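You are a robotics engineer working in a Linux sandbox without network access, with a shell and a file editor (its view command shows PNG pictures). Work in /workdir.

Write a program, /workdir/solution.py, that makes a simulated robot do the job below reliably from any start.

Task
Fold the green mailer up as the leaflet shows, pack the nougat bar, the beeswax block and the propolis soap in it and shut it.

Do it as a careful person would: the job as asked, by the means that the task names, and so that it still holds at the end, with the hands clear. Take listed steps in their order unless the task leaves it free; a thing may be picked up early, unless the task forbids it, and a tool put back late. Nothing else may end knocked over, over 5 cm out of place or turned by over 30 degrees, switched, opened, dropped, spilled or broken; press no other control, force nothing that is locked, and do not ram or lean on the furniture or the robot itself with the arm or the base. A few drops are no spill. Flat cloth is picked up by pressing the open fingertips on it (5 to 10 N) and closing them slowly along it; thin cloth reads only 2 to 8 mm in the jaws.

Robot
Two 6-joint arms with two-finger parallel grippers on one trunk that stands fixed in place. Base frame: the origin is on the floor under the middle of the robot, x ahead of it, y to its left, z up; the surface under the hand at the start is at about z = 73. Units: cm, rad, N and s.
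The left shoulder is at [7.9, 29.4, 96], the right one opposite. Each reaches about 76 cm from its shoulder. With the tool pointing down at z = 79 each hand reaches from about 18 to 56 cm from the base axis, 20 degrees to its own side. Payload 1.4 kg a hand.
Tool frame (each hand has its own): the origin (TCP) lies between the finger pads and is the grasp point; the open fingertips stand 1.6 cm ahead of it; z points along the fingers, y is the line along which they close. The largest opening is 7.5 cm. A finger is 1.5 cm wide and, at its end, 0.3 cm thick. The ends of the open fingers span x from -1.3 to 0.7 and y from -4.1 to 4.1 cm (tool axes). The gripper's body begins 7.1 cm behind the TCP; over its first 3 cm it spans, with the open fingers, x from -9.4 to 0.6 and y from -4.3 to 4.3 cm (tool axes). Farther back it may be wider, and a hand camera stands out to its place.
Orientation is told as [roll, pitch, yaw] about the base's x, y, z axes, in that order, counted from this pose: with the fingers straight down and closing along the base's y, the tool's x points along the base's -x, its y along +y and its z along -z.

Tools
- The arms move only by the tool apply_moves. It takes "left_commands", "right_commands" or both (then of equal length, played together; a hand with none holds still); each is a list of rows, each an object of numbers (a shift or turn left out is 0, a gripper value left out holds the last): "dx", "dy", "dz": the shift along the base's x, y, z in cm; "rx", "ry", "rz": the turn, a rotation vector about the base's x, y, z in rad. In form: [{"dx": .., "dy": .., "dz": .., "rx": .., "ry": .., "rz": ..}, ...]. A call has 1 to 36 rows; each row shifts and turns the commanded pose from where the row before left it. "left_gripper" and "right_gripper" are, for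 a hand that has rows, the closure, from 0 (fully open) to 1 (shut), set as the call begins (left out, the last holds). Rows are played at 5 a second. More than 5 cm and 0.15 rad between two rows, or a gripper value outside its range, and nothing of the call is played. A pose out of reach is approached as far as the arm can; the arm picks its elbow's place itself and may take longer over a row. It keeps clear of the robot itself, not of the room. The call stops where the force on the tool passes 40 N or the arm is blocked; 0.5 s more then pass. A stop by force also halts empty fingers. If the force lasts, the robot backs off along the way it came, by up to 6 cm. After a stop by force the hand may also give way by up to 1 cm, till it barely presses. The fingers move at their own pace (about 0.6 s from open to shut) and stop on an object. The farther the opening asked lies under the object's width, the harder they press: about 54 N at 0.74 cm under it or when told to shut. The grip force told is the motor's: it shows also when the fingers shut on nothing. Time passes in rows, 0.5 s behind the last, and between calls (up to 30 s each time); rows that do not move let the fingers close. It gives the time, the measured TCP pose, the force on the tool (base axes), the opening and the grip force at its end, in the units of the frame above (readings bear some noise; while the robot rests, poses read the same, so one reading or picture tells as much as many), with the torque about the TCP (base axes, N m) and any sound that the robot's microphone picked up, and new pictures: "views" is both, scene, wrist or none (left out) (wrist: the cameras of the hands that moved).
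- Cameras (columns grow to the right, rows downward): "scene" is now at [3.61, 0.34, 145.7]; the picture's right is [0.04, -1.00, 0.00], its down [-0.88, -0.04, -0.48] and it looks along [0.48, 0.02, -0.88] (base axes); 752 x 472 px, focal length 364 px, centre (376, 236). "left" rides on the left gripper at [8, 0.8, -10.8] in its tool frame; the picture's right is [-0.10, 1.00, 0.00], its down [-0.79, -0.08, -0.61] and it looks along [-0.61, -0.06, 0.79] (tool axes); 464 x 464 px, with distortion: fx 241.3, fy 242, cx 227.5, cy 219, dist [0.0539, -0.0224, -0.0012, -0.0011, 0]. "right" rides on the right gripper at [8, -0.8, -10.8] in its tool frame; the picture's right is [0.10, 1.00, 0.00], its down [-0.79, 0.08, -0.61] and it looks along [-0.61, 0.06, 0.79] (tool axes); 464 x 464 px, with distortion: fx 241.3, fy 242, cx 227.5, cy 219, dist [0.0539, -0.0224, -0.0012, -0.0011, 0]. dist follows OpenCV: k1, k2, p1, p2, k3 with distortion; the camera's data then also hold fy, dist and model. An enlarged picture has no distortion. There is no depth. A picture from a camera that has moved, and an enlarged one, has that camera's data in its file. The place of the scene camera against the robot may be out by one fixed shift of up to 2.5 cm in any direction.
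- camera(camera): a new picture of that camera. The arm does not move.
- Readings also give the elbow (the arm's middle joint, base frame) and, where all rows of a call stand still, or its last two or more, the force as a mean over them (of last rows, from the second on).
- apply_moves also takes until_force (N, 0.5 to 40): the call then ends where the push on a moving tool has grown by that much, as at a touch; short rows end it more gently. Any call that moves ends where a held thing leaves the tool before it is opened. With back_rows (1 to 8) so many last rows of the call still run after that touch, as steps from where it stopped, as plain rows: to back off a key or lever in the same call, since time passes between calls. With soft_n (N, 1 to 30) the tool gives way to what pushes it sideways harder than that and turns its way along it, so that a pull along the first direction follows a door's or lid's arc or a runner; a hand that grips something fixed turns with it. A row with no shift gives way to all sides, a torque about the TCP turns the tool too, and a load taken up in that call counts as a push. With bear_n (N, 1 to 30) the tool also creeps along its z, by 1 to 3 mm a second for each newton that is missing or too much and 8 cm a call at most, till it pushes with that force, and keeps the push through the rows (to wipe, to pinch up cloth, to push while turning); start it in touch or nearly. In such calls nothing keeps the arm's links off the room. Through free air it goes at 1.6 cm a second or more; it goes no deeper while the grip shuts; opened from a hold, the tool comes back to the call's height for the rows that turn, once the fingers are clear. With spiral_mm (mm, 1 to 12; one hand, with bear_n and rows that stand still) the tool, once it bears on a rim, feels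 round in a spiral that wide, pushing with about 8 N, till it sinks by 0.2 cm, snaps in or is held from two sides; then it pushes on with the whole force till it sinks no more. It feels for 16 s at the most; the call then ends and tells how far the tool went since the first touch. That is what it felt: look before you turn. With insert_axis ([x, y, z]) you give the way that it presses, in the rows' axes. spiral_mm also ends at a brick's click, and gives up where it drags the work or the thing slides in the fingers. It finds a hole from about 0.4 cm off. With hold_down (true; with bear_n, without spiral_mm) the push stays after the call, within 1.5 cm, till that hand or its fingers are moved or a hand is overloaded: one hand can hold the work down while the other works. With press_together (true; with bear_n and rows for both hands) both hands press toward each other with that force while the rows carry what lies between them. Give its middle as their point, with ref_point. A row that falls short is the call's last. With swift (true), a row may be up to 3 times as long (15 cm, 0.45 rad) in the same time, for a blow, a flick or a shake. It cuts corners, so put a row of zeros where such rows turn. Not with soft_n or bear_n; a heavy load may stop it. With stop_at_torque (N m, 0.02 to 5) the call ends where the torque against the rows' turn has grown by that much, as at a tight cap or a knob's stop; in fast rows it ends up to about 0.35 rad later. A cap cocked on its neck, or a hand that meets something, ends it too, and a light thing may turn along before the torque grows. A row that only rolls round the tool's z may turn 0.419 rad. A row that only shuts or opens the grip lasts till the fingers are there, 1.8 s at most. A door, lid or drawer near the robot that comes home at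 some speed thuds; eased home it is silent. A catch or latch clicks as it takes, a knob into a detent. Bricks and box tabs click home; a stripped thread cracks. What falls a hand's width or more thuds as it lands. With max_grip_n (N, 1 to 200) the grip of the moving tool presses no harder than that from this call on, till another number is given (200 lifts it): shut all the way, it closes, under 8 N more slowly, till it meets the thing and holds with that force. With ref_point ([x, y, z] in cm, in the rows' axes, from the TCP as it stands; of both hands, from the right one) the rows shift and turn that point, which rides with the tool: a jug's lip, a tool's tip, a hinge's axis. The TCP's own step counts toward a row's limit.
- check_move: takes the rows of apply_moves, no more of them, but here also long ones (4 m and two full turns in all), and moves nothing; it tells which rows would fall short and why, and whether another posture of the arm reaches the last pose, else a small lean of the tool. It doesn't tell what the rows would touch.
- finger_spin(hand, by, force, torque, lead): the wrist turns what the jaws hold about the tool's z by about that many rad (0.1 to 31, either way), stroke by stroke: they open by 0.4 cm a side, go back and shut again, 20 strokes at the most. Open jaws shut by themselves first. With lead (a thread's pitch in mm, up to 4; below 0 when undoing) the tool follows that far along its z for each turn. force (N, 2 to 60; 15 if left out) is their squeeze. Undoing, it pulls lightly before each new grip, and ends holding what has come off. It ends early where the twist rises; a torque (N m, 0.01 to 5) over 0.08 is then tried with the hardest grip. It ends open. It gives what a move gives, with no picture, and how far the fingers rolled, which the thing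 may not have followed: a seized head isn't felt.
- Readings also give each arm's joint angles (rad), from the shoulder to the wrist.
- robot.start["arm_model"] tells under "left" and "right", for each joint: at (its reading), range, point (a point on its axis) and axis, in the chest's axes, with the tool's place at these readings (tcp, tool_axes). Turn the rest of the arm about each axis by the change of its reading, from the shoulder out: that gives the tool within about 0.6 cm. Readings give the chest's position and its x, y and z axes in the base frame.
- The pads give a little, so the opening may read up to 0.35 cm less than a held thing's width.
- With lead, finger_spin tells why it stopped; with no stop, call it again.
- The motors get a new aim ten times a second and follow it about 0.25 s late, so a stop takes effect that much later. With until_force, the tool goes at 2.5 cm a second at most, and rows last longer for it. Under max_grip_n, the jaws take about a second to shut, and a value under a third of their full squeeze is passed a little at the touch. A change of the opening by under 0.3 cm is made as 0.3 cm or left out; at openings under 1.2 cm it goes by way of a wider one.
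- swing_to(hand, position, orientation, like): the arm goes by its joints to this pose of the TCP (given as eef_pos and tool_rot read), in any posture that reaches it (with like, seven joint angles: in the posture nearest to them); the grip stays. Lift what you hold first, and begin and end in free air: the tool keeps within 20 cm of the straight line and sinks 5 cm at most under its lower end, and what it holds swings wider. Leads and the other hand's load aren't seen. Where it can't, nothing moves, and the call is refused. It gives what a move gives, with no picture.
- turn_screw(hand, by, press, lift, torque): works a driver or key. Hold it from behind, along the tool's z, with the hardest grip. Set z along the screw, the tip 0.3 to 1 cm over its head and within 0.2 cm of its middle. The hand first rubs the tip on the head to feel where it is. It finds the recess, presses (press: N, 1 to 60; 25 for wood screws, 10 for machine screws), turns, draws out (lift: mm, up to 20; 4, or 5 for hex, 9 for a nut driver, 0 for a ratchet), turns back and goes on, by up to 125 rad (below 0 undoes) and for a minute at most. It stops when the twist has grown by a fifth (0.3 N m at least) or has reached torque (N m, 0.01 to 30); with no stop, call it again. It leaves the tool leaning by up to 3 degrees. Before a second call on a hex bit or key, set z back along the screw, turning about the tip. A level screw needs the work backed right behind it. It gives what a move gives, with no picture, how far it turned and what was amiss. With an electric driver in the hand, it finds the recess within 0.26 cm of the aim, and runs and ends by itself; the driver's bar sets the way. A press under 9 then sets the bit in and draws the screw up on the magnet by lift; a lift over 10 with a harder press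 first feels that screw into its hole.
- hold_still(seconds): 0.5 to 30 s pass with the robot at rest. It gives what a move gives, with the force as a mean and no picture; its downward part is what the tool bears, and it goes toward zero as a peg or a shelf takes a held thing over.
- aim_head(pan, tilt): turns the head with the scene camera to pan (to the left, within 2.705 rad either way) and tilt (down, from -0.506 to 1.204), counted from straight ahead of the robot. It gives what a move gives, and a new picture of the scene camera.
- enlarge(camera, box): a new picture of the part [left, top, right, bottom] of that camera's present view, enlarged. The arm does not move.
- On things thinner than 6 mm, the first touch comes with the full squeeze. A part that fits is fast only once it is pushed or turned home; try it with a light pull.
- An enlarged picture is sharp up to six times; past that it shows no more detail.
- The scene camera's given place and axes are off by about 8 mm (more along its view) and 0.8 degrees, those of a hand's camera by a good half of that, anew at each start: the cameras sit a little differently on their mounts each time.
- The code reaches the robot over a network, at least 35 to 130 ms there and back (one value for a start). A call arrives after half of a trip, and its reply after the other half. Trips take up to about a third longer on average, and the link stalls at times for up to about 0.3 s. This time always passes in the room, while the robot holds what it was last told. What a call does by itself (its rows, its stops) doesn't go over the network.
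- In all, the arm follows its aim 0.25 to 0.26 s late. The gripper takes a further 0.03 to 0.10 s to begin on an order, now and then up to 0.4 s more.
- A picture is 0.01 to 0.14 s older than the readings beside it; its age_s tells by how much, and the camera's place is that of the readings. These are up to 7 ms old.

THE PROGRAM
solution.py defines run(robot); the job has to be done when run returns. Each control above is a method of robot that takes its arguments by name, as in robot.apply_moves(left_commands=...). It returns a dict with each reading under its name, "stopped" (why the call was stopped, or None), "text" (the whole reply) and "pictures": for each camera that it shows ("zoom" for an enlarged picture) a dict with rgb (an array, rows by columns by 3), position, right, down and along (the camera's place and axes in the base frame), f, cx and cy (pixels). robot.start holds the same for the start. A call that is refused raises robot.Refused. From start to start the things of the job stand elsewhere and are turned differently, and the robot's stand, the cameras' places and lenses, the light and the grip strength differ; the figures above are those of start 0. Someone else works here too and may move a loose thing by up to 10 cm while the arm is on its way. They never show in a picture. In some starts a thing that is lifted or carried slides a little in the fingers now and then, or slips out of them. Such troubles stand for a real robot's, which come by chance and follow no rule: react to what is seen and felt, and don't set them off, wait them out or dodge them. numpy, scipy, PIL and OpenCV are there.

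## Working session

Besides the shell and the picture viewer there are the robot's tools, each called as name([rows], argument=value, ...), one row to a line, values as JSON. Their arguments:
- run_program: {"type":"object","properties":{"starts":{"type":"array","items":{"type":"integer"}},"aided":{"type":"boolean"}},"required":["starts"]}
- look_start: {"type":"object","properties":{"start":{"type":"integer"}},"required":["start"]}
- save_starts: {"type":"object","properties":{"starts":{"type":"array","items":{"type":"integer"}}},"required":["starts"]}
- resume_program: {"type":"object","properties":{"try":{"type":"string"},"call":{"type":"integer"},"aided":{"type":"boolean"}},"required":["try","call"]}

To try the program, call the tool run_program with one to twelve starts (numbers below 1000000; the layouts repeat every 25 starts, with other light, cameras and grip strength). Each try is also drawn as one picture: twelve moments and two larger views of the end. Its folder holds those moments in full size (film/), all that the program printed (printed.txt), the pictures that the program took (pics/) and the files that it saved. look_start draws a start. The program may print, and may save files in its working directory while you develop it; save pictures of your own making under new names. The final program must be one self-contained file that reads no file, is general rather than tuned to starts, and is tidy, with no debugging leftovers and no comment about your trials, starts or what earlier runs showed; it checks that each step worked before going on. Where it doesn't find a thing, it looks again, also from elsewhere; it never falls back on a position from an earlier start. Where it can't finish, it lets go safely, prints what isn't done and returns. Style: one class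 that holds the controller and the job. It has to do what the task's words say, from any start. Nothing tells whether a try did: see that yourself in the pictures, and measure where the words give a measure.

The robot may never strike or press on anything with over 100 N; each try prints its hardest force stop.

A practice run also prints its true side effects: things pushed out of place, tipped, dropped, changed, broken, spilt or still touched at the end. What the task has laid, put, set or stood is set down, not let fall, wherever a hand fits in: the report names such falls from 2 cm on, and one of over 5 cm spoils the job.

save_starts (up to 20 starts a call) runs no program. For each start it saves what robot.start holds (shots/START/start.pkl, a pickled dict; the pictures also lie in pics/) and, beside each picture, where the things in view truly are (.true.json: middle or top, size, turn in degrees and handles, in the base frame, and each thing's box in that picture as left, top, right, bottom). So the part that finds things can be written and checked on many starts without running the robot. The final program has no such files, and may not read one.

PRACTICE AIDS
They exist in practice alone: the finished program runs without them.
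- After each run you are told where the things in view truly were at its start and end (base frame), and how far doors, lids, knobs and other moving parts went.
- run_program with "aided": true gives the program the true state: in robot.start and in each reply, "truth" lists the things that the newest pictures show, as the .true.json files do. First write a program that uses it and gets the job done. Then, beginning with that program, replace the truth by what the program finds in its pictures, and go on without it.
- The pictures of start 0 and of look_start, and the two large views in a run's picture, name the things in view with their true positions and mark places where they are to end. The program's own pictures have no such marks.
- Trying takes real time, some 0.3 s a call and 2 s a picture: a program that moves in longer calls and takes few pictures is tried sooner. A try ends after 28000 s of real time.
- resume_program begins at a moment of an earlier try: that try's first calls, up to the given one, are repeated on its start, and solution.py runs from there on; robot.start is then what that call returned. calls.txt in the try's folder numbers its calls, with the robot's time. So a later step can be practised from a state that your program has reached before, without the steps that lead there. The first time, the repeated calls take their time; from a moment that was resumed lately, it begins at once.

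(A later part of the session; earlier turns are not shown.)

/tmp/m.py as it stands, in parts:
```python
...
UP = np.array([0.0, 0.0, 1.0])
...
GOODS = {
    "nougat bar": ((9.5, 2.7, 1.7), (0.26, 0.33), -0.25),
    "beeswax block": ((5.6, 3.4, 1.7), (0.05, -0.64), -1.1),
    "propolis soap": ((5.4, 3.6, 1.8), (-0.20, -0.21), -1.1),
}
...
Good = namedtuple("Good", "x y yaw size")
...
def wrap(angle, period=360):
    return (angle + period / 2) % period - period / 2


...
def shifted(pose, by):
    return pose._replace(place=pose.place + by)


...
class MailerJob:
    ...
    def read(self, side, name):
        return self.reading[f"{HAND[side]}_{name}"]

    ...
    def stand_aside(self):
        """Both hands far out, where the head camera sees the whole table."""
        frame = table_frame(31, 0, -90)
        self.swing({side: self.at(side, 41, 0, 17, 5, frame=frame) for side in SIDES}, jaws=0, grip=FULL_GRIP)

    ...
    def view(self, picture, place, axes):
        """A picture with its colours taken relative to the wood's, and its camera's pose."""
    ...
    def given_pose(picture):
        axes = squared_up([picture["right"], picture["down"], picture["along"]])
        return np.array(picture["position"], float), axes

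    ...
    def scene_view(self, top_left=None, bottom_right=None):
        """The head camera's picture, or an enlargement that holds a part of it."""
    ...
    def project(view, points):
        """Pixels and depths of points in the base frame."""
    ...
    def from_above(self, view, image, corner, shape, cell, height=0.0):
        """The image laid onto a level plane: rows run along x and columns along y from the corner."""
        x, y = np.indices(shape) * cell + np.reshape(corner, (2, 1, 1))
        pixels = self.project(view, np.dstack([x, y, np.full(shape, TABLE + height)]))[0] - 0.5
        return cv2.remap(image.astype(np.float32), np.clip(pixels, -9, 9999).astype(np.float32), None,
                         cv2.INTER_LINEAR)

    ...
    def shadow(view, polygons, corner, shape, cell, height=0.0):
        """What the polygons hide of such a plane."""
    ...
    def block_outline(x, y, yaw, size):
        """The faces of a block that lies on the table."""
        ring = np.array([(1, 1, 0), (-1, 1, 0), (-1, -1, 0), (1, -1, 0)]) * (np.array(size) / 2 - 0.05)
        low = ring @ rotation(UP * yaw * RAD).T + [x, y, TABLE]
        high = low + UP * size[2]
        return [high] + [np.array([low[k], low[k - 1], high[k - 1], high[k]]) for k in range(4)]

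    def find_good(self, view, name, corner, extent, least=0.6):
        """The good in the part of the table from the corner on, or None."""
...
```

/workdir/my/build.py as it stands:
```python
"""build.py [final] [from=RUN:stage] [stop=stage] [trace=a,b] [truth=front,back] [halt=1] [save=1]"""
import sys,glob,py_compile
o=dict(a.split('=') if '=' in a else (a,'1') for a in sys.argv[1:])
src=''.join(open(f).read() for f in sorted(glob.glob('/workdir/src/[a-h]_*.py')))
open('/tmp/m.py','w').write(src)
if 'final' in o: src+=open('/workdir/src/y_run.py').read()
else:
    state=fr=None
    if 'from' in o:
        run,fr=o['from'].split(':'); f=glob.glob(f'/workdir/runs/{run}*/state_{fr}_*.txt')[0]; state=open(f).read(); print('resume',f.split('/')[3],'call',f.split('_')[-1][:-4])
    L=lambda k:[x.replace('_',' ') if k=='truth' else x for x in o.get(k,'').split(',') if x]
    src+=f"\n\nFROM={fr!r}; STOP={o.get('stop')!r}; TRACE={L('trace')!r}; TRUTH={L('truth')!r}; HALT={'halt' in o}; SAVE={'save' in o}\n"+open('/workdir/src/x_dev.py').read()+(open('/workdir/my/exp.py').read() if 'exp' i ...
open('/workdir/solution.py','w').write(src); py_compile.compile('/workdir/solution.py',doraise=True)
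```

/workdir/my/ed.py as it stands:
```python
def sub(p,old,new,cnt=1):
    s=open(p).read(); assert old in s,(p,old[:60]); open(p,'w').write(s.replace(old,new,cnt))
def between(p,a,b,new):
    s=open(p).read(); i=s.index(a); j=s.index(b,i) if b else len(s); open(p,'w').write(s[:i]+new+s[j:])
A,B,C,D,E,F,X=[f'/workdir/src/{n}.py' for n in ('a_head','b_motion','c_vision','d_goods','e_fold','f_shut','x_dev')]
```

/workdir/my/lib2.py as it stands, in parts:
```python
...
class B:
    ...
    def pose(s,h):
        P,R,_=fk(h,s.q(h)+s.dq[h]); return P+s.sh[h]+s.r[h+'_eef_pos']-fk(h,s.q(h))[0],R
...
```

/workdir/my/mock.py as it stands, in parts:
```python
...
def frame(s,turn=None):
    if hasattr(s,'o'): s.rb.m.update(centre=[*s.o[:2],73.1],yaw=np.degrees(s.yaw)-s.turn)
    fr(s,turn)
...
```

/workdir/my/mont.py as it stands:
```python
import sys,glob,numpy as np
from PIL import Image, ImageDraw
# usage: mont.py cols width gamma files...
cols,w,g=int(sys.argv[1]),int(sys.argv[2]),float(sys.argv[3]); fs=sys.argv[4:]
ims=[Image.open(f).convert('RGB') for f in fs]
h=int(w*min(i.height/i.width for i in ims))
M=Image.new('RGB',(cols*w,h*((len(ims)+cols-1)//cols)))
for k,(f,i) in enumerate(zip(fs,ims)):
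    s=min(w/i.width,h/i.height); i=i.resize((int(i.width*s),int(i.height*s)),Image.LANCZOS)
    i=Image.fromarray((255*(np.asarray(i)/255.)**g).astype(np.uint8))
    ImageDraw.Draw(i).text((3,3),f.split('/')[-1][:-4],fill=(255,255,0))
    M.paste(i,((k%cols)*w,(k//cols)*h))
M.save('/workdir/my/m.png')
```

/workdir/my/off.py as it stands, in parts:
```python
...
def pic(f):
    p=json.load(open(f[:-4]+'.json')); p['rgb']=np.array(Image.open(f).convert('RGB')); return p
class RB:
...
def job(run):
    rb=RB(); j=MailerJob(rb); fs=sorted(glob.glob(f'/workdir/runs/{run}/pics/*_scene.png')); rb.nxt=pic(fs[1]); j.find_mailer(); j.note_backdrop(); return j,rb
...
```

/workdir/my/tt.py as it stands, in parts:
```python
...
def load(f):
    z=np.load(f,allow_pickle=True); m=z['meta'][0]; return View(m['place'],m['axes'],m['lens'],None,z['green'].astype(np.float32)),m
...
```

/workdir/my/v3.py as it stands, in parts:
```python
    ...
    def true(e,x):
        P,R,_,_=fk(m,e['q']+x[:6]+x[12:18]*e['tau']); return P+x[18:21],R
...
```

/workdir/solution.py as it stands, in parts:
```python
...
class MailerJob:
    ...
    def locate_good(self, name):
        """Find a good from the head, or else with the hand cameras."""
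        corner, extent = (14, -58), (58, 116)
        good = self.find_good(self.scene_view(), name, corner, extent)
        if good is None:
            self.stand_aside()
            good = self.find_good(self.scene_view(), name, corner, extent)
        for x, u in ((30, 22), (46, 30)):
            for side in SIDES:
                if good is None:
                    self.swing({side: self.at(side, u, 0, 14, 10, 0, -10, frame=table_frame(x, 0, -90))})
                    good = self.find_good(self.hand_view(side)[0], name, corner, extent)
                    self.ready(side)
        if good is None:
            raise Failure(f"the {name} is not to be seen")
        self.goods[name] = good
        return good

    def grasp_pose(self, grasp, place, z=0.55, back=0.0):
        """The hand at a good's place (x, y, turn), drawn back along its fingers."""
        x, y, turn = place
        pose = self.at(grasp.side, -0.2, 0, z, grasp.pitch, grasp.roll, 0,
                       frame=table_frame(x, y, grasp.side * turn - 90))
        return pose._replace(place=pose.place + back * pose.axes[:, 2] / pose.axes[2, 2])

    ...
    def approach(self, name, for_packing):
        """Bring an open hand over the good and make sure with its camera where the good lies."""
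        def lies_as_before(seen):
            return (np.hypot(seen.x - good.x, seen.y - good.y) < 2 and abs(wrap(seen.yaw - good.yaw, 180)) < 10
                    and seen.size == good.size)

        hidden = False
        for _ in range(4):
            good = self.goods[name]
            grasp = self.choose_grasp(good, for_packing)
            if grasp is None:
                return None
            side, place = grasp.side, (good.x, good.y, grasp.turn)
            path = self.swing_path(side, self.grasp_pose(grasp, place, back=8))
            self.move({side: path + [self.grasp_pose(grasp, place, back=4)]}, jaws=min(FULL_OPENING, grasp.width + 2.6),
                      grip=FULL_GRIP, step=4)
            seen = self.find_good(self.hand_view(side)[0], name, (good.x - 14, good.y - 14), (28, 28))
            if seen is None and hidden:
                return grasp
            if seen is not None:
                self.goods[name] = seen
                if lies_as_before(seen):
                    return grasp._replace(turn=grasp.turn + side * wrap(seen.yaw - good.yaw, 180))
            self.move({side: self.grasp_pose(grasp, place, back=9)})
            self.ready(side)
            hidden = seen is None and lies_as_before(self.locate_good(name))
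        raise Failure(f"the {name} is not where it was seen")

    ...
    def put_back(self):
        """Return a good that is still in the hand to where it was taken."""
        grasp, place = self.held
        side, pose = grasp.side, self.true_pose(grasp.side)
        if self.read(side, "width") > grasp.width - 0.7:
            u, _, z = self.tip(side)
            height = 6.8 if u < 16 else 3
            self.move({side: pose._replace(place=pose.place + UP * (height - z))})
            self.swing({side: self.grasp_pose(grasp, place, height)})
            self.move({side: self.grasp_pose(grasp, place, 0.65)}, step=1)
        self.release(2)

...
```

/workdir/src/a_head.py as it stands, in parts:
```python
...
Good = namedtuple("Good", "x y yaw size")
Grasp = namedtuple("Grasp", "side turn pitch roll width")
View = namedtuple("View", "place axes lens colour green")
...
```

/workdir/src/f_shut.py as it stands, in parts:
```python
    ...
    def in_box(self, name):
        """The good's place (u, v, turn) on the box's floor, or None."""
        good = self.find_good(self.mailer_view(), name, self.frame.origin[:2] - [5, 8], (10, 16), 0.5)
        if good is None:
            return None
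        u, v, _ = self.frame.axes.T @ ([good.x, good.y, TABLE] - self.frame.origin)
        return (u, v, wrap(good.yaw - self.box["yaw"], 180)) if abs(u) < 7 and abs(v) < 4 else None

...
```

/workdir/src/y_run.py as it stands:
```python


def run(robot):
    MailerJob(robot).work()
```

```bash
cd /workdir; grep -n "def " src/c_vision.py; sed -n '/def good_template\|def find_good\|def note_backdrop\|def colour/,$p' src/c_vision.py | head -150
```

```text
3:    def view(self, picture, place, axes):
14:    def given_pose(picture):
18:    def scene_camera(self, given, error):
21:    def hand_camera(self, side, given, error):
27:    def scene_view(self, top_left=None, bottom_right=None):
43:    def hand_view(self, side):
51:    def project(view, points):
65:    def pixel_values(image, pixels):
68:    def from_above(self, view, image, corner, shape, cell, height=0.0):
76:    def shadow(view, polygons, corner, shape, cell, height=0.0):
86:    def card_or_wood(view):
92:    def sample_blank(self):
112:    def panel_under(self, flat):
116:    def placements(self, box):
129:    def outlines(self, box):
132:    def edges(self, box, eye, chosen=slice(None), thickness=CARD):
141:    def card_on_rays(self, box, eye, points):
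150:    def visible_edges(self, view, box):
167:    def match_edges(self, view, box, reach, beyond):
179:    def agreement(self, view, box):
186:    def cut_edges_seen(self, view, lines, box):
192:    def search_mailer(self, view, box, yaws, corner, shape, cell):
208:    def refine(self, view, box, keys, reaches):
215:            def misses(change):
229:    def find_mailer(self):
238:    def note_backdrop(self):
246:    def mailer_view(self):
251:    def track(self, view, box, ranges):
263:        def score(box):
268:        def scanned(box, key, values):
271:        def matched(box, reach):
277:        def settled(box):
291:    def look(self, ranges=None, **expected):
302:    def update_frame(self):
308:    def block_outline(x, y, yaw, size):
315:    def find_good(self, view, name, corner, extent, least=0.6):
326:        def best_place(middle, extent, cell, yaws, sizes):
352:    def locate_camera(self, view, reaches):
354:        def moved(change):
364:            def misses(change):
374:    def roughly_aligned(self, view):
384:            def values(image, offset):
394:    def sighting(self, camera, given, view, reaches):
405:    def solve_errors(self):
411:        def misses(values):
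442:    def calibrate(self, stations):
    def note_backdrop(self):
        """Remember where the head camera sees green that is not the mailer, such as the leaflet's drawings."""
        own = np.zeros(self.overview.green.shape, np.uint8)
        for outline in self.outlines(self.box):
            cv2.fillPoly(own, [np.int32(self.project(self.overview, outline)[0])], 1)
        foreign = (self.overview.green > 0.62) & (cv2.dilate(own, np.ones((13, 13))) == 0)
        self.backdrop = cv2.dilate(foreign.astype(np.uint8), np.ones((5, 5)))

    def mailer_view(self):
        corners = np.vstack(self.outlines(self.box))
        pixels = self.project(self.overview, corners)[0]
        return self.scene_view(pixels.min(0) - 16, pixels.max(0) + 16)

    def track(self, view, box, ranges):
        """Fit the mailer's place and the named creases, each within its range. Also gives the share fitted."""
        cell = 0.2
        corner, shape = np.array([box["x"] - 25, box["y"] - 30]), (280, 300)
        width = int(0.6 * view.lens["f"] / np.linalg.norm(view.place - [box["x"], box["y"], TABLE])) | 1
        closed = cv2.morphologyEx(view.green, cv2.MORPH_CLOSE, cv2.getStructuringElement(cv2.MORPH_ELLIPSE, (width,) * 2))
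        lines = cv2.GaussianBlur(np.clip((closed - view.green - 0.15) * 2, 0, 1) * (closed > 0.68), (0, 0), width / 8)
        seen = self.from_above(view, self.card_or_wood(view._replace(green=closed)), corner, shape, cell)
        if "dist" not in view.lens:
            foreign = self.from_above(view._replace(lens=self.overview.lens), self.backdrop, corner, shape, cell)
            seen = np.minimum(seen, 1 - foreign)

        def score(box):
            covered = self.shadow(view, self.outlines(box), corner, shape, cell)
            return ((covered * seen).sum() * cell ** 2 + 0.5 * self.agreement(view, box)
                    + 2 * self.cut_edges_seen(view, lines, box))

        def scanned(box, key, values):
            return max(({**box, key: float(value)} for value in values), key=score)

        def matched(box, reach):
            mask = self.shadow(view, self.outlines(box), corner, shape, cell)
            steps = int(reach / cell)
            column, row = cv2.minMaxLoc(cv2.matchTemplate(np.pad(seen, steps), mask, cv2.TM_CCORR))[3]
            return {**box, "x": box["x"] + (row - steps) * cell, "y": box["y"] + (column - steps) * cell}

        def settled(box):
            for key, (low, high) in ranges.items():
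                box = scanned(box, key, [box[key], *np.arange(low, high + 1, 3)])
            return self.refine(view, box, ["x", "y", "yaw", *ranges], (0.6, 0.35))

        moved = max((matched({**box, "yaw": box["yaw"] + by}, 4) for by in range(-12, 13, 3)), key=score)
        moved = self.refine(view, moved, ["x", "y", "yaw"], (0.8, 0.4))
        box = settled(max(settled(box), settled(moved), key=score))
        covered = self.shadow(view, self.outlines(box), corner, shape, cell) > 0
        card = seen > 0.5
        near = cv2.dilate(covered.astype(np.uint8), np.ones((15, 15))) > 0
        wrong = (covered & (seen < -0.5)).sum() + (card & near & ~covered).sum()
        return box, 1 - wrong / max((covered & card).sum(), 1)

    def look(self, ranges=None, **expected):
        """See where the mailer is and how the named creases stand."""
        self.box.update(expected)
        box, fitted = self.track(self.mailer_view(), self.box, ranges or {})
        if fitted < 0.78:
            self.find_mailer()
            elsewhere, fitted_there = self.track(self.mailer_view(), self.box, ranges or {})
            box = elsewhere if fitted_there > fitted + 0.1 else box
        self.box = box
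        self.update_frame()

    def update_frame(self):
        self.frame = table_frame(self.box["x"], self.box["y"], self.box["yaw"] - 90 * self.front_side)

    # -------------------------------------------------------------- the goods

    @staticmethod
    def block_outline(x, y, yaw, size):
        """The faces of a block that lies on the table."""
        ring = np.array([(1, 1, 0), (-1, 1, 0), (-1, -1, 0), (1, -1, 0)]) * (np.array(size) / 2 - 0.05)
        low = ring @ rotation(UP * yaw * RAD).T + [x, y, TABLE]
        high = low + UP * size[2]
        return [high] + [np.array([low[k], low[k - 1], high[k - 1], high[k]]) for k in range(4)]

    def find_good(self, view, name, corner, extent, least=0.6):
        """The good in the part of the table from the corner on, or None."""
        (length, width, height), colour, darkest = GOODS[name]
        noise = np.float32([0.04, 0.09])
        seen, wanted = view.colour[..., :2] / noise, colour / noise
        share = seen @ wanted / (wanted @ wanted)
        stray = np.linalg.norm(seen - share[..., None] * wanted, axis=2)
        alike = (share > 0.55) & (stray < 3.2 * np.maximum(share, 1)) & (view.green < 0.7) & (view.colour[..., 2] > darkest)
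        hand = (view.colour[..., 1] > 0.3) & (view.colour[..., 2] < -0.25) & (view.green < 0.65)
        image = np.where(alike, 1.0, np.where(hand, -0.05, -1.0))

        def best_place(middle, extent, cell, yaws, sizes):
            span = int(15 / cell) | 1
            corner = middle - np.array(extent) / 2
            shape = tuple(int(side / cell) + span for side in extent)
            seen = self.from_above(view, image, corner - span // 2 * cell, shape, cell, height / 2)
            best = (-np.inf,)
            for size in sizes:
                for yaw in yaws:
                    mask = self.shadow(view, self.block_outline(*middle, yaw, size), middle - span // 2 * cell,
                                       (span, span), cell, height / 2)
                    rim = cv2.dilate(mask, np.ones((int(2.4 / cell) | 1,) * 2)) - mask
                    scores = (cv2.matchTemplate(seen, mask, cv2.TM_CCORR)
                              - cv2.matchTemplate(np.maximum(seen, 0), rim, cv2.TM_CCORR))
                    _, score, _, (column, row) = cv2.minMaxLoc(scores)
                    if score > best[0] * (1 if size is sizes[0] else 1.12):
                        best = score, score / max(mask.sum(), 1), corner + np.array([row, column]) * cell, yaw, size
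            return best[1:]

        flat, on_edge = (length, width, height), (length, height, width)
        _, middle, yaw, _ = best_place(np.add(corner, np.divide(extent, 2)), extent, 0.35, range(0, 180, 15), [flat])
        _, middle, yaw, size = best_place(middle, (3, 3), 0.15, yaw + np.arange(-24, 25, 4), [flat, on_edge])
        fitted, middle, yaw, size = best_place(middle, (0.8, 0.8), 0.08, yaw + np.arange(-4, 4.1, 1), [size])
        return Good(*middle, yaw, size) if fitted > least else None

    # ------------------------------------------------------------ calibration

    def locate_camera(self, view, reaches):
        """The camera's pose against the flat blank and the information on it, or None."""
        def moved(change):
            return view._replace(place=view.place + change[:3], axes=rotation(change[3:]) @ view.axes)

        change = np.zeros(6)
        for reach in reaches:
            chosen, spots, across = self.match_edges(moved(change), self.box, reach, 0.3)
            if len(chosen) < 45:
                return None
            points = self.edges(self.box, view.place, chosen)[0]

            def misses(change):
                pixels = self.project(moved(change), points)[0]
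                return np.r_[((pixels - spots) * across).sum(1), change / [3, 3, 3, 0.1, 0.1, 0.1]]

            fit = least_squares(misses, change, loss="soft_l1", f_scale=reach / 6, x_scale=[1, 1, 1, .03, .03, .03])
            change = fit.x
        if np.median(np.abs(fit.fun)) > 0.7:
            return None
        return moved(change), fit.jac.T @ fit.jac / 2.0 ** 2

    def roughly_aligned(self, view):
        """The view turned so that the blank's outline falls on the one in the picture."""
        seen = cv2.GaussianBlur(self.card_or_wood(view), (0, 0), 3)
        card, wood = np.maximum(seen, 0), np.maximum(-seen, 0)
        shifts = np.mgrid[-60:61:4, -60:61:4].reshape(2, -1).T
        best = (-1,)
        for roll in (-4, -2, 0, 2, 4):
            rolled = view._replace(axes=view.axes @ rotation(UP * roll * RAD))
            _, pixels, across = self.visible_edges(rolled, self.box)

            def values(image, offset):
                spots = pixels + offset * across + shifts[:, None]
                return map_coordinates(image, [spots[..., 1], spots[..., 0]], order=0)
```

```bash
cd /workdir; ls runs/115_start101/pics | tail -20 | tr '\n' ' '; python my/mont.py 2 752 1 runs/115_start101/pics/003_scene.png runs/115_start101/pics/000_scene.png; sed -n 1,50p src/c_vision.py; sed -n 84,91p src/c_vision.py
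```

```text
025_right.json 025_right.png 026_left.json 026_left.png 029_zoom.json 029_zoom.png 030_scene.json 030_scene.png 032_scene.json 032_scene.png 034_right.json 034_right.png 038_left.json 038_left.png 042_right.json 042_right.png 046_left.json 046_left.png 056_scene.json 056_scene.png     # ---------------------------------------------------------------- cameras

    def view(self, picture, place, axes):
        """A picture with its colours taken relative to the wood's, and its camera's pose."""
        rgb = cv2.GaussianBlur(picture["rgb"].astype(np.float32), (0, 0), 0.7) + 6
        colour = np.dstack([np.log(rgb[..., 1] / rgb[..., 0]), np.log(rgb[..., 2] / rgb[..., 1]),
                            np.log(rgb.mean(2))])
        woody = (colour[..., 0] < -0.25) & (colour[..., 1] < -0.3)
        colour -= np.median(colour[woody], 0) if woody.mean() > 0.05 else np.float32([-0.4, -0.56, 4.6])
        lens = {key: value for key, value in picture.items() if key in ("f", "fy", "cx", "cy", "dist")}
        return View(place, axes, lens, colour, colour[..., 0] / CARD_COLOUR)

    @staticmethod
    def given_pose(picture):
        axes = squared_up([picture["right"], picture["down"], picture["along"]])
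        return np.array(picture["position"], float), axes

    def scene_camera(self, given, error):
        return given[0] + error[:3], rotation(error[3:]) @ given[1]

    def hand_camera(self, side, given, error):
        """The true pose of a hand's camera from the joint readings and its given place on the tool."""
        joints, mount, mount_axes = given
        place, axes, _ = self.forward(side, joints + error[:6])
        return place + error[6:9] + axes @ (mount + error[9:12]), axes @ rotation(error[12:]) @ mount_axes

    def scene_view(self, top_left=None, bottom_right=None):
        """The head camera's picture, or an enlargement that holds a part of it."""
        if top_left is None:
            picture = self.robot.camera(camera="scene")["pictures"]["scene"]
        else:
            size = np.array(self.overview.green.shape[::-1])
            half = size / 2 * min(1, ((bottom_right - top_left) / size).max())
            middle = np.clip((top_left + bottom_right) / 2, half, size - half)
            box = [int(edge) for edge in (*(middle - half), *(middle + half))]
            picture = self.robot.enlarge(camera="scene", box=box)["pictures"]["zoom"]
        self.scene_given = self.given_pose(picture)
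        view = self.view(picture, *self.scene_camera(self.scene_given, self.scene_error))
        if top_left is None:
            self.overview = view
        return view

    def hand_view(self, side):
        """A hand camera's picture, and the readings that its pose follows from."""
        picture = self.robot.camera(camera=HAND[side])["pictures"][HAND[side]]
        tool, (place, axes) = self.read_pose(side), self.given_pose(picture)
        given = self.joints(side), tool.axes.T @ (place - tool.place), tool.axes.T @ axes
        return self.view(picture, *self.hand_camera(side, given, self.arm_error[side])), given

    @staticmethod

    @staticmethod
    def card_or_wood(view):
        """+1 where the picture shows card, -1 where it shows the table, 0 elsewhere."""
        return (view.green > 0.68).astype(np.float32) - (view.green < 0.22)

    # ---------------------------------------------------- model of the mailer
```

View /workdir/my/m.png

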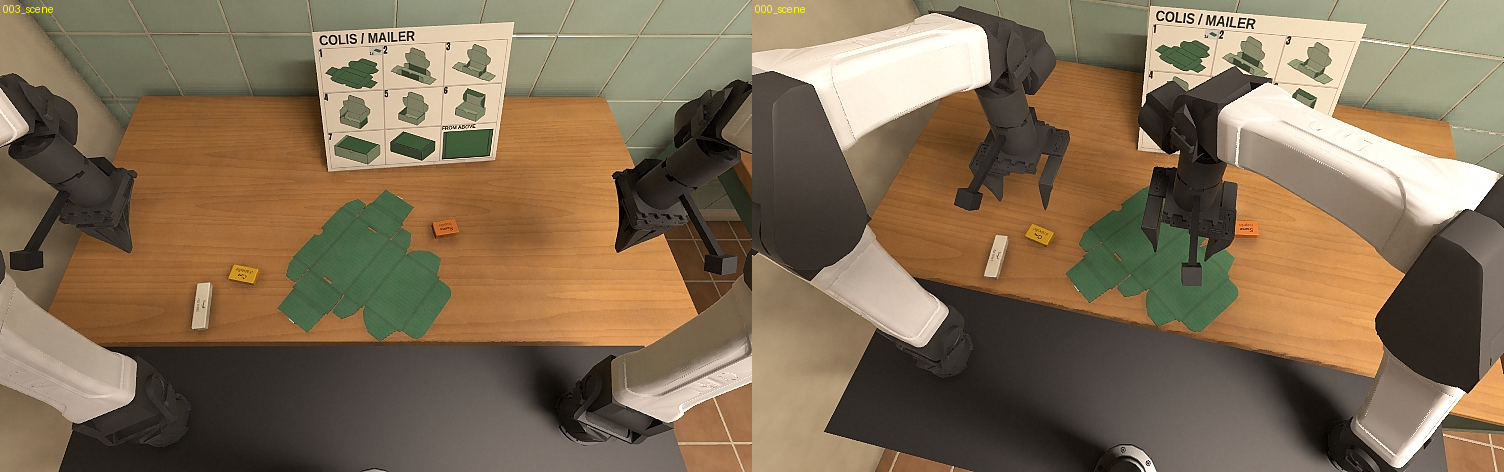

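```bash
cd /workdir; cat my/off.py; ls shots | tr '\n' ' '; ls my
```

```text
import sys,json,pickle,glob,numpy as np
sys.path.insert(0,'/tmp'); from m import *
from PIL import Image
def pic(f):
    p=json.load(open(f[:-4]+'.json')); p['rgb']=np.array(Image.open(f).convert('RGB')); return p
class RB:
    start=pickle.load(open(glob.glob('/workdir/shots/*/start.pkl')[0],'rb')); nxt=None
    def camera(s,camera): return {'pictures':{camera:s.nxt}}
    def enlarge(s,camera,box): return {'pictures':{'zoom':s.nxt}}
def job(run):
    rb=RB(); j=MailerJob(rb); fs=sorted(glob.glob(f'/workdir/runs/{run}/pics/*_scene.png')); rb.nxt=pic(fs[1]); j.find_mailer(); j.note_backdrop(); return j,rb
def zoom(run,call):
    calls=[int(l.split()[0]) for l in open(f'/workdir/runs/{run}/calls.txt') if 'enlarge' in l]; fs=sorted(glob.glob(f'/workdir/runs/{run}/pics/*_zoom.png'))
    return fs[calls[-len(fs):].index(call)]
0 1 10 11 12 13 14 15 16 17 18 19 2 20 21 22 23 24 3 4 5 6 7 8 9 am.py
b.sh
blank.png
build.py
cal.py
cal2.py
e.py
e1.py
e10.py
e2.py
e3.py
e4.py
e5.py
e6.py
e7.py
e8.py
e9.py
ed.py
exp.py
geo.py
gv.py
gv2.py
gv3.py
hview.py
ik.py
k.py
kfit.py
last.sh
leaf.png
leafmap.py
lib0.py
lib1.py
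lib2.py
m.png
m2.png
mock.py
mont.py
mont0.png
mont1.png
mont2.png
off.py
plan_test.py
rect.png
rect.py
room.py
steps.py
steps_079.py
sum.py
t_left.png
t_right.png
tg.py
top.py
tt.py
v1.py
v2.py
v3.py
v4.py
```

```bash
cd /workdir; cat > my/c1.py <<'E'
exec(open('my/off.py').read())
import glob
def stats(f,truth):
    rb=RB(); j=MailerJob(rb); p=pic(f); v=j.view(p,*j.given_pose(p)); out=[]
    rgb=cv2.GaussianBlur(p['rgb'].astype(np.float32),(0,0),.7)+6
    raw=np.dstack([np.log(rgb[...,1]/rgb[...,0]),np.log(rgb[...,2]/rgb[...,1]),np.log(rgb.mean(2))])
    print('wood',np.round((raw-v.colour)[0,0],2))
    for (c,r) in truth:
        print(p['rgb'][r-2:r+3,c-2:c+3].reshape(-1,3).mean(0).round(),np.median(v.colour[r-2:r+3,c-2:c+3].reshape(-1,3),0).round(2))
stats('runs/115_start101/pics/003_scene.png',[(202,320),(204,290),(233,272),(436,226),(170,300),(250,320),(300,200),(400,280)])
E
python my/c1.py; ls shots/1 shots/1/pics
```

```text
wood [-0.39 -0.55  4.72]
[196. 174. 143.] [0.28 0.37 0.44]
[208. 185. 153.] [0.27 0.37 0.51]
[203. 146.  37.] [ 0.07 -0.77  0.17]
[194. 105.  45.] [-0.21 -0.25  0.06]
[139.  90.  48.] [-0.03 -0.02 -0.13]
[149.  96.  52.] [-0.02 -0.01 -0.06]
[161. 106.  57.] [-0.02 -0.03  0.01]
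[ 73. 106.  71.] [ 0.73  0.18 -0.23]
shots/1:
pics
start.pkl

shots/1/pics:
000_left.json
000_left.png
000_left.true.json
000_right.json
000_right.png
000_right.true.json
000_scene.json
000_scene.png
000_scene.true.json
```

```bash
cd /workdir; cat > my/c2.py <<'E'
exec(open('my/off.py').read())
j,rb=job('115_start101')
rb.nxt=pic('runs/115_start101/pics/030_scene.png'); v=j.scene_view()
print(j.find_good(v,'nougat bar',(14,-58),(58,116),least=-5))
(length, width, height), colour, darkest = GOODS['nougat bar']
noise = np.float32([0.04, 0.09])
seen, wanted = v.colour[..., :2] / noise, colour / noise
share = seen @ wanted / (wanted @ wanted)
stray = np.linalg.norm(seen - share[..., None] * wanted, axis=2)
alike = (share > 0.55) & (stray < 3.2 * np.maximum(share, 1)) & (v.green < 0.7) & (v.colour[..., 2] > darkest)
im=rb.nxt['rgb'].copy(); im[alike]=(255,0,255); Image.fromarray(im).save('my/m.png')
E
python my/c2.py
```

```text
Good(x=np.float64(26.900000000000002), y=np.float64(35.44999999999999), yaw=np.float64(6.0), size=(9.5, 2.7, 1.7))
```

View /workdir/my/m.png

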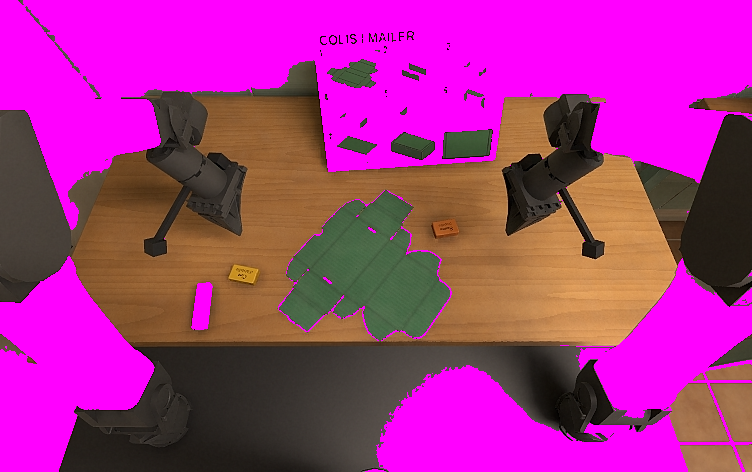

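```bash
cd /workdir; cat > my/c2.py <<'E'
exec(open('my/off.py').read())
import re
src=open('/tmp/m.py').read().replace("            return best[1:]\n","            print(np.round(best[0]),np.round(best[1],2),best[2],best[3]); return best[1:]\n")
exec(src)
j,rb=job('115_start101')
import base64,zlib
n,st=pickle.loads(zlib.decompress(base64.b64decode(open(glob.glob('runs/115_start101/state_clear_table*')[0]).read())))
print(st['scene_error'])
for e in (np.zeros(6),st['scene_error']):
  j.scene_error=e
  for f in ('030','032'):
    rb.nxt=pic(f'runs/115_start101/pics/{f}_scene.png'); v=j.scene_view()
    print(j.find_good(v,'nougat bar',(14,-58),(58,116)))
E
python my/c2.py
```

```text
[-0.15460886 -0.0195914  -0.23415162 -0.00343468  0.01168638  0.00152392]
176.0 0.63 [26.6  35.45] 0
1300.0 0.84 [26.9  35.45] 4
4748.0 0.89 [26.9  35.45] 6.0
Good(x=np.float64(26.900000000000002), y=np.float64(35.44999999999999), yaw=np.float64(6.0), size=(9.5, 2.7, 1.7))
176.0 0.63 [27.3  35.45] 0
1300.0 0.84 [26.85 35.45] 4
4751.0 0.89 [26.85 35.45] 6.0
Good(x=np.float64(26.849999999999998), y=np.float64(35.44999999999999), yaw=np.float64(6.0), size=(9.5, 2.7, 1.7))
169.0 0.54 [63.  -3.4] 90
910.0 0.51 [63.15 -3.25] 90
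3144.0 0.51 [63.07 -3.25] 94.0
None
168.0 0.53 [63.  -3.4] 90
900.0 0.5 [63.15 -3.25] 90
3107.0 0.5 [63.07 -3.25] 94.0
None
```

```bash
cd /workdir; cat > /tmp/e.py <<'E'
exec(open('my/ed.py').read())
s=open(C).read()
a=s.index("    def find_good(self, view, name"); b=s.index("    # ------------------------------------------------------------ calibration")
new='''    @staticmethod
    def marked(view, name):
        """+1 where the picture has the good's colour, about 0 on the hands, -1 elsewhere."""
        _, colour, darkest = GOODS[name]
        noise = np.float32([0.04, 0.09])
        seen, wanted = view.colour[..., :2] / noise, colour / noise
        share = seen @ wanted / (wanted @ wanted)
        stray = np.linalg.norm(seen - share[..., None] * wanted, axis=2)
        alike = (share > 0.55) & (stray < 3.2 * np.maximum(share, 1)) & (view.colour[..., 2] > darkest)
        hand = (view.colour[..., 1] > 0.3) & (view.colour[..., 2] < -0.25) & (view.green < 0.65)
        return np.where(alike & (view.green < 0.7), 1.0, np.where(hand, -0.05, -1.0))

    def block_fits(self, view, marked, near, extent, cell, yaws):
        """The places round a good's at which its outline fits the marks, the best first."""
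        span, middle, height = int(15 / cell) | 1, np.array(near[:2]), near.size[2] / 2
        corner, shape = middle - np.divide(extent, 2), tuple(int(side / cell) + span for side in extent)
        seen = self.from_above(view, marked, corner - span // 2 * cell, shape, cell, height)
        masks, scores = [], []
        for yaw in near.yaw + yaws:
            mask = self.shadow(view, self.block_outline(*middle, yaw, near.size), middle - span // 2 * cell,
                               (span, span), cell, height)
            rim = cv2.dilate(mask, np.ones((int(2.4 / cell) | 1,) * 2)) - mask
            masks.append(mask)
            scores.append(cv2.matchTemplate(seen, mask, cv2.TM_CCORR)
                          - cv2.matchTemplate(np.maximum(seen, 0), rim, cv2.TM_CCORR))
        scores, apart = np.array(scores), span // 2
        while scores.max() > -np.inf:
            k, row, column = best = np.unravel_index(scores.argmax(), scores.shape)
            good = Good(*(corner + np.array([row, column]) * cell), near.yaw + yaws[k], near.size)
            yield Fit(good, scores[best], scores[best] / max(masks[k].sum(), 1))
            scores[:, max(row - apart, 0):row + apart, max(column - apart, 0):column + apart] = -np.inf

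    def find_good(self, view, name, middle, extent, least=0.6):
        """The good in the part of the table round the middle, or None."""
        def refined(good):
            flat, on_edge = (next(self.block_fits(view, marked, good._replace(size=size), (3, 3), 0.15,
                                                  np.arange(-24, 25, 4)))
                             for size in ((length, width, height), (length, height, width)))
            fit = on_edge if on_edge.area > 1.12 * flat.area else flat
            return next(self.block_fits(view, marked, fit.good, (0.8, 0.8), 0.08, np.arange(-4, 5)))

        marked, (length, width, height) = self.marked(view, name), GOODS[name][0]
        rough = self.block_fits(view, marked, Good(*middle, 0, GOODS[name][0]), extent, 0.35, np.arange(0, 180, 15))
        best = max((refined(fit.good) for fit in islice(rough, 4)), key=lambda fit: fit.share)
        return best.good if best.share > least else None

'''
open(C,'w').write(s[:a]+new+s[b:])
sub(A,'Grasp = namedtuple','Fit = namedtuple("Fit", "good area share")\nGrasp = namedtuple')
sub(D,'''        corner, extent = (14, -58), (58, 116)
        good = self.find_good(self.scene_view(), name, corner, extent)
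        if good is None:
            self.stand_aside()
            good = self.find_good(self.scene_view(), name, corner, extent)''','''        table = (43, 0), (58, 116)
        good = self.find_good(self.scene_view(), name, *table)
        if good is None:
            self.stand_aside()
            good = self.find_good(self.scene_view(), name, *table)''')
sub(D,"name, corner, extent)\n                    self.ready","name, *table)\n                    self.ready")
sub(D,"name, (good.x - 14, good.y - 14), (28, 28))","name, (good.x, good.y), (28, 28))")
sub(F,"self.frame.origin[:2] - [5, 8], (10, 16), 0.5)","self.frame.origin[:2], (10, 16), 0.5)")
sub(D,"return pose._replace(place=pose.place + back * pose.axes[:, 2] / pose.axes[2, 2])","return shifted(pose, back * pose.axes[:, 2] / pose.axes[2, 2])")
sub(D,"pose._replace(place=pose.place + UP * (height - z))","shifted(pose, UP * (height - z))")
E
python /tmp/e.py; python my/build.py; cat > my/c2.py <<'E'
exec(open('my/off.py').read())
import base64,zlib,time
j,rb=job('115_start101')
n,st=pickle.loads(zlib.decompress(base64.b64decode(open(glob.glob('runs/115_start101/state_clear_table*')[0]).read())))
j.scene_error=st['scene_error']
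rb.nxt=pic(f'runs/115_start101/pics/030_scene.png'); v=j.scene_view()
for g in GOODS:
    t=time.time(); print(j.find_good(v,g,(43,0),(58,116)),time.time()-t)
E
python my/c2.py
```

```text
Good(x=np.float64(25.63), y=np.float64(34.879999999999995), yaw=np.int64(6), size=(9.5, 2.7, 1.7)) 0.2828049659729004
Good(x=np.float64(32.4), y=np.float64(27.6), yaw=np.int64(78), size=(5.6, 3.4, 1.7)) 0.2725033760070801
Good(x=np.float64(43.67), y=np.float64(-15.800000000000006), yaw=np.int64(101), size=(5.4, 3.6, 1.8)) 0.27440500259399414
```

save_starts(starts=[200,201,202,203,204,205,206,207,208,209,210,211,212,213,214,215,216,217,218,219])

```text
shots/200: start.pkl, pics/000_scene.true.json, pics/000_right.true.json, pics/000_left.true.json
shots/201: start.pkl, pics/000_scene.true.json, pics/000_right.true.json, pics/000_left.true.json
shots/202: start.pkl, pics/000_scene.true.json, pics/000_right.true.json, pics/000_left.true.json
shots/203: start.pkl, pics/000_scene.true.json, pics/000_right.true.json, pics/000_left.true.json
shots/204: start.pkl, pics/000_scene.true.json, pics/000_right.true.json, pics/000_left.true.json
shots/205: start.pkl, pics/000_scene.true.json, pics/000_right.true.json, pics/000_left.true.json
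shots/206: start.pkl, pics/000_scene.true.json, pics/000_right.true.json, pics/000_left.true.json
shots/207: start.pkl, pics/000_scene.true.json, pics/000_right.true.json, pics/000_left.true.json
shots/208: start.pkl, pics/000_scene.true.json, pics/000_right.true.json, pics/000_left.true.json
shots/209: start.pkl, pics/000_scene.true.json, pics/000_right.true.json, pics/000_left.true.json
shots/210: start.pkl, pics/000_scene.true.json, pics/000_right.true.json, pics/000_left.true.json
shots/211: start.pkl, pics/000_scene.true.json, pics/000_right.true.json, pics/000_left.true.json
shots/212: start.pkl, pics/000_scene.true.json, pics/000_right.true.json, pics/000_left.true.json
shots/213: start.pkl, pics/000_scene.true.json, pics/000_right.true.json, pics/000_left.true.json
shots/214: start.pkl, pics/000_scene.true.json, pics/000_right.true.json, pics/000_left.true.json
shots/215: start.pkl, pics/000_scene.true.json, pics/000_right.true.json, pics/000_left.true.json
shots/216: start.pkl, pics/000_scene.true.json, pics/000_right.true.json, pics/000_left.true.json
shots/217: start.pkl, pics/000_scene.true.json, pics/000_right.true.json, pics/000_left.true.json
shots/218: start.pkl, pics/000_scene.true.json, pics/000_right.true.json, pics/000_left.true.json
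shots/219: start.pkl, pics/000_scene.true.json, pics/000_right.true.json, pics/000_left.true.json
```

```bash
cd /workdir; cat > my/c3.py <<'E'
exec(open('my/off.py').read())
import os
for s in sorted(map(int,os.listdir('shots'))):
    rb=RB(); rb.start=pickle.load(open(f'shots/{s}/start.pkl','rb')); j=MailerJob(rb)
    rb.nxt=pic(f'shots/{s}/pics/000_scene.png'); v=j.scene_view()
    T=json.load(open(f'shots/{s}/pics/000_scene.true.json')); T=T if isinstance(T,list) else T.get('things',T)
    T={t['name']:t for t in T}; o=[]
    for g in GOODS:
        r=j.find_good(v,g,(43,0),(58,116)); t=T.get(g)
        if r is None: o.append(f"{g[:3]} none"+(" (in view)" if t else ""))
        elif not t: o.append(f"{g[:3]} FOUND but not in truth {np.round(r[:2])}")
        else:
            d=np.hypot(r.x-t['centre'][0],r.y-t['centre'][1]); dy=wrap(r.yaw-t['yaw'],180)
            if d>2.8 or abs(dy)>8 or r.size[1]<2: o.append(f"{g[:3]} off {d:.1f} {dy:.0f} {r.size}")
    if o: print(s,o)
E
python my/c3.py
```

```text
0 ['bee none (in view)']
1 ['pro none (in view)']
2 ['nou off 3.2 0 (9.5, 2.7, 1.7)']
3 ['pro none (in view)']
4 ['pro none (in view)']
5 ['pro none (in view)']
6 ['bee none (in view)']
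7 ['nou none (in view)', 'pro none (in view)']
9 ['bee none (in view)']
10 ['bee none (in view)']
12 ['pro none (in view)']
13 ['nou off 4.6 -1 (9.5, 2.7, 1.7)', 'bee off 3.5 -1 (5.6, 3.4, 1.7)', 'pro none (in view)']
15 ['bee none (in view)']
16 ['bee none (in view)']
17 ['bee none (in view)']
18 ['nou none (in view)', 'pro off 2.9 0 (5.4, 3.6, 1.8)']
19 ['bee none (in view)']
20 ['bee none (in view)']
21 ['bee none (in view)']
22 ['bee none (in view)']
200 ['nou off 4.5 1 (9.5, 2.7, 1.7)', 'bee off 4.4 3 (5.6, 3.4, 1.7)', 'pro off 4.1 -2 (5.4, 3.6, 1.8)']
201 ['pro none (in view)']
203 ['nou none (in view)', 'pro none (in view)']
205 ['bee off 2.9 -3 (5.6, 3.4, 1.7)', 'pro none (in view)']
206 ['bee none (in view)', 'pro none (in view)']
207 ['nou none (in view)', 'pro none (in view)']
209 ['bee none (in view)']
210 ['bee none (in view)']
212 ['nou none (in view)', 'pro none (in view)']
215 ['bee off 2.9 3 (5.6, 3.4, 1.7)']
216 ['nou none (in view)']
217 ['bee none (in view)']
218 ['nou none (in view)', 'bee none (in view)']
219 ['pro none (in view)']
```

```bash
cd /workdir; cat > my/c4.py <<'E'
exec(open('my/off.py').read())
import os
tiles=[]
for s in range(200,220):
    rb=RB(); rb.start=pickle.load(open(f'shots/{s}/start.pkl','rb')); j=MailerJob(rb)
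    rb.nxt=pic(f'shots/{s}/pics/000_scene.png'); v=j.scene_view()
    T=json.load(open(f'shots/{s}/pics/000_scene.true.json')); T=T if isinstance(T,list) else T.get('things',T)
    T={t['name']:t for t in T}
    for g in GOODS:
        if g in T and j.find_good(v,g,(43,0),(58,116)) is None:
            b=[x for k,x in T[g].items() if 'box' in k][0]; c=((b[0]+b[2])//2,(b[1]+b[3])//2)
            im=np.array(Image.fromarray(rb.nxt['rgb']).crop((c[0]-32,c[1]-32,c[0]+32,c[1]+32)).resize((128,128)))
            cv2.putText(im,f'{s} {g[:3]}',(2,12),0,.45,(255,255,0)); tiles.append(im)
while len(tiles)%9: tiles.append(tiles[0]*0)
Image.fromarray(np.vstack([np.hstack(tiles[i:i+9]) for i in range(0,len(tiles),9)])).save('my/m.png')
E
python my/c4.py
```

```text
Traceback (most recent call last):
  File "/workdir/my/c4.py", line 11, in <module>
    b=[x for k,x in T[g].items() if 'box' in k][0]; c=((b[0]+b[2])//2,(b[1]+b[3])//2)
      ~~~~~~~~~~~~~~~~~~~~~~~~~~~~~~~~~~~~~~~~~^^^
IndexError: list index out of range
```

View /workdir/my/m.png

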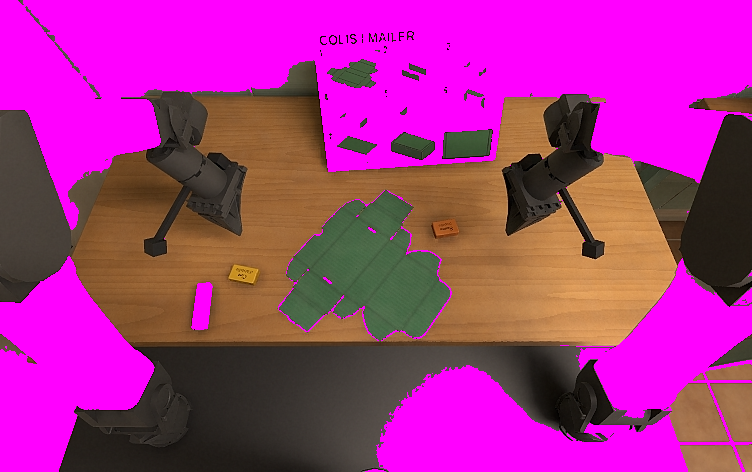

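```bash
cd /workdir; sed -i "s/b=\[x for k,x in T\[g\].items() if 'box' in k\]\[0\]; c=.*/c=j.project(v,np.array([T[g]['centre']]))[0][0].astype(int).tolist()/" my/c4.py; python my/c4.py && echo ok
```

```text
ok
```

View /workdir/my/m.png

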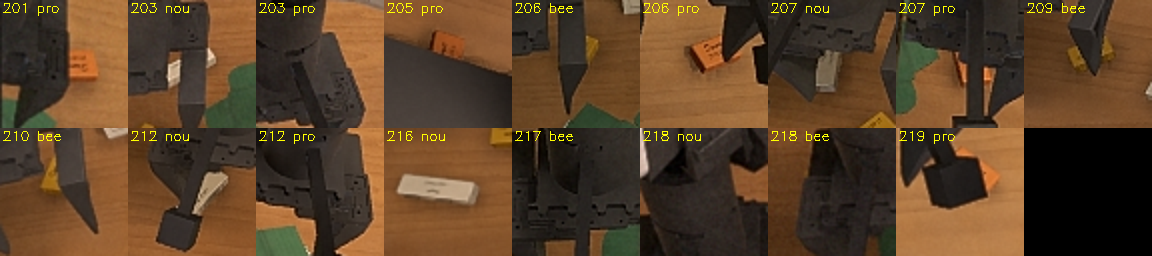

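```bash
cd /workdir; cat > my/c2.py <<'E'
exec(open('my/off.py').read())
s=216
rb=RB(); rb.start=pickle.load(open(f'shots/{s}/start.pkl','rb')); j=MailerJob(rb)
rb.nxt=pic(f'shots/{s}/pics/000_scene.png'); v=j.scene_view()
T={t['name']:t for t in json.load(open(f'shots/{s}/pics/000_scene.true.json'))}
c=j.project(v,np.array([T['nougat bar']['centre']]))[0][0].astype(int); print(T['nougat bar']['centre'],c,np.median(v.colour[c[1]-2:c[1]+3,c[0]-12:c[0]+12].reshape(-1,3),0))
m=j.marked(v,'nougat bar')
for f in islice(j.block_fits(v,m,Good(43,0,0,GOODS['nougat bar'][0]),(58,116),.35,np.arange(0,180,15)),9): print(np.round(f.good[:3]),round(f.area),round(f.share,2))
im=rb.nxt['rgb'].copy(); im[m>0]=(255,0,255); Image.fromarray(np.hstack([im,rb.nxt['rgb']])).resize((1128,354)).save('my/m.png')
E
python my/c2.py
```

```text
Traceback (most recent call last):
  File "/workdir/my/c2.py", line 5, in <module>
    T={t['name']:t for t in json.load(open(f'shots/{s}/pics/000_scene.true.json'))}
       ~^^^^^^^^
TypeError: string indices must be integers, not 'str'
```

View /workdir/my/m.png

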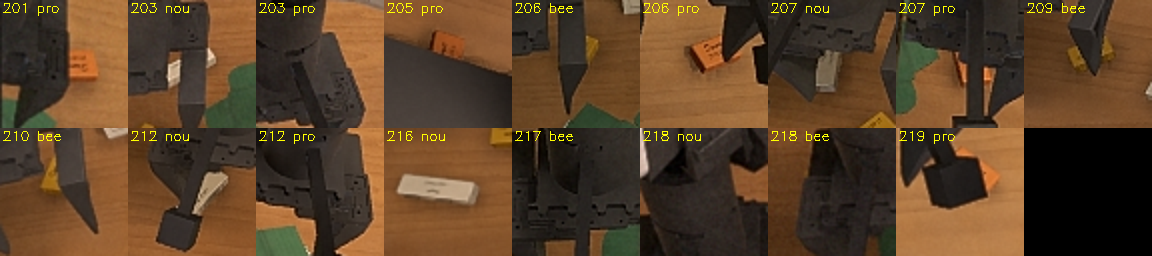

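```bash
cd /workdir; sed -i "s/000_scene.true.json'))}/000_scene.true.json'))['things']}/" my/c2.py; python my/c2.py
```

```text
[34.5, 42.4, 73.8] [200 236] [0.24057344 0.29805106 0.43274975]
[58. 16. 90.] 166 0.53
[ 55.  25. 105.] 156 0.49
[ 59. -57.  90.] 152 0.48
[15. 48. 75.] 146 0.46
[35. 44. 75.] 143 0.45
[ 23. -48.  90.] 143 0.45
[68. 19. 90.] 124 0.39
[ 33. -55.   0.] 114 0.41
[65. 30. 90.] 113 0.36
```

```bash
cd /workdir; sed -i 's/islice(rough, 4)/islice(rough, 10)/' src/c_vision.py; python my/build.py; python my/c3.py | grep -v "^[0-9]* \[\('[a-z]* none (in view)',* *\)*\]$"; python my/c3.py | grep 216; python my/build.py from=115_start112:lock_sides trace=square_walls,right_wall,reach_exactly truth=front,back,left_front_ear,left_back_ear halt
```

```text
2 ['nou off 3.2 0 (9.5, 2.7, 1.7)']
13 ['nou off 4.6 -1 (9.5, 2.7, 1.7)', 'bee off 3.5 -1 (5.6, 3.4, 1.7)', 'pro none (in view)']
18 ['nou none (in view)', 'pro off 2.9 0 (5.4, 3.6, 1.8)']
200 ['nou off 4.5 1 (9.5, 2.7, 1.7)', 'bee off 4.4 3 (5.6, 3.4, 1.7)', 'pro off 4.1 -2 (5.4, 3.6, 1.8)']
205 ['bee off 2.9 -3 (5.6, 3.4, 1.7)', 'pro none (in view)']
215 ['bee off 2.9 3 (5.6, 3.4, 1.7)']
resume 115_start112 call 248
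```

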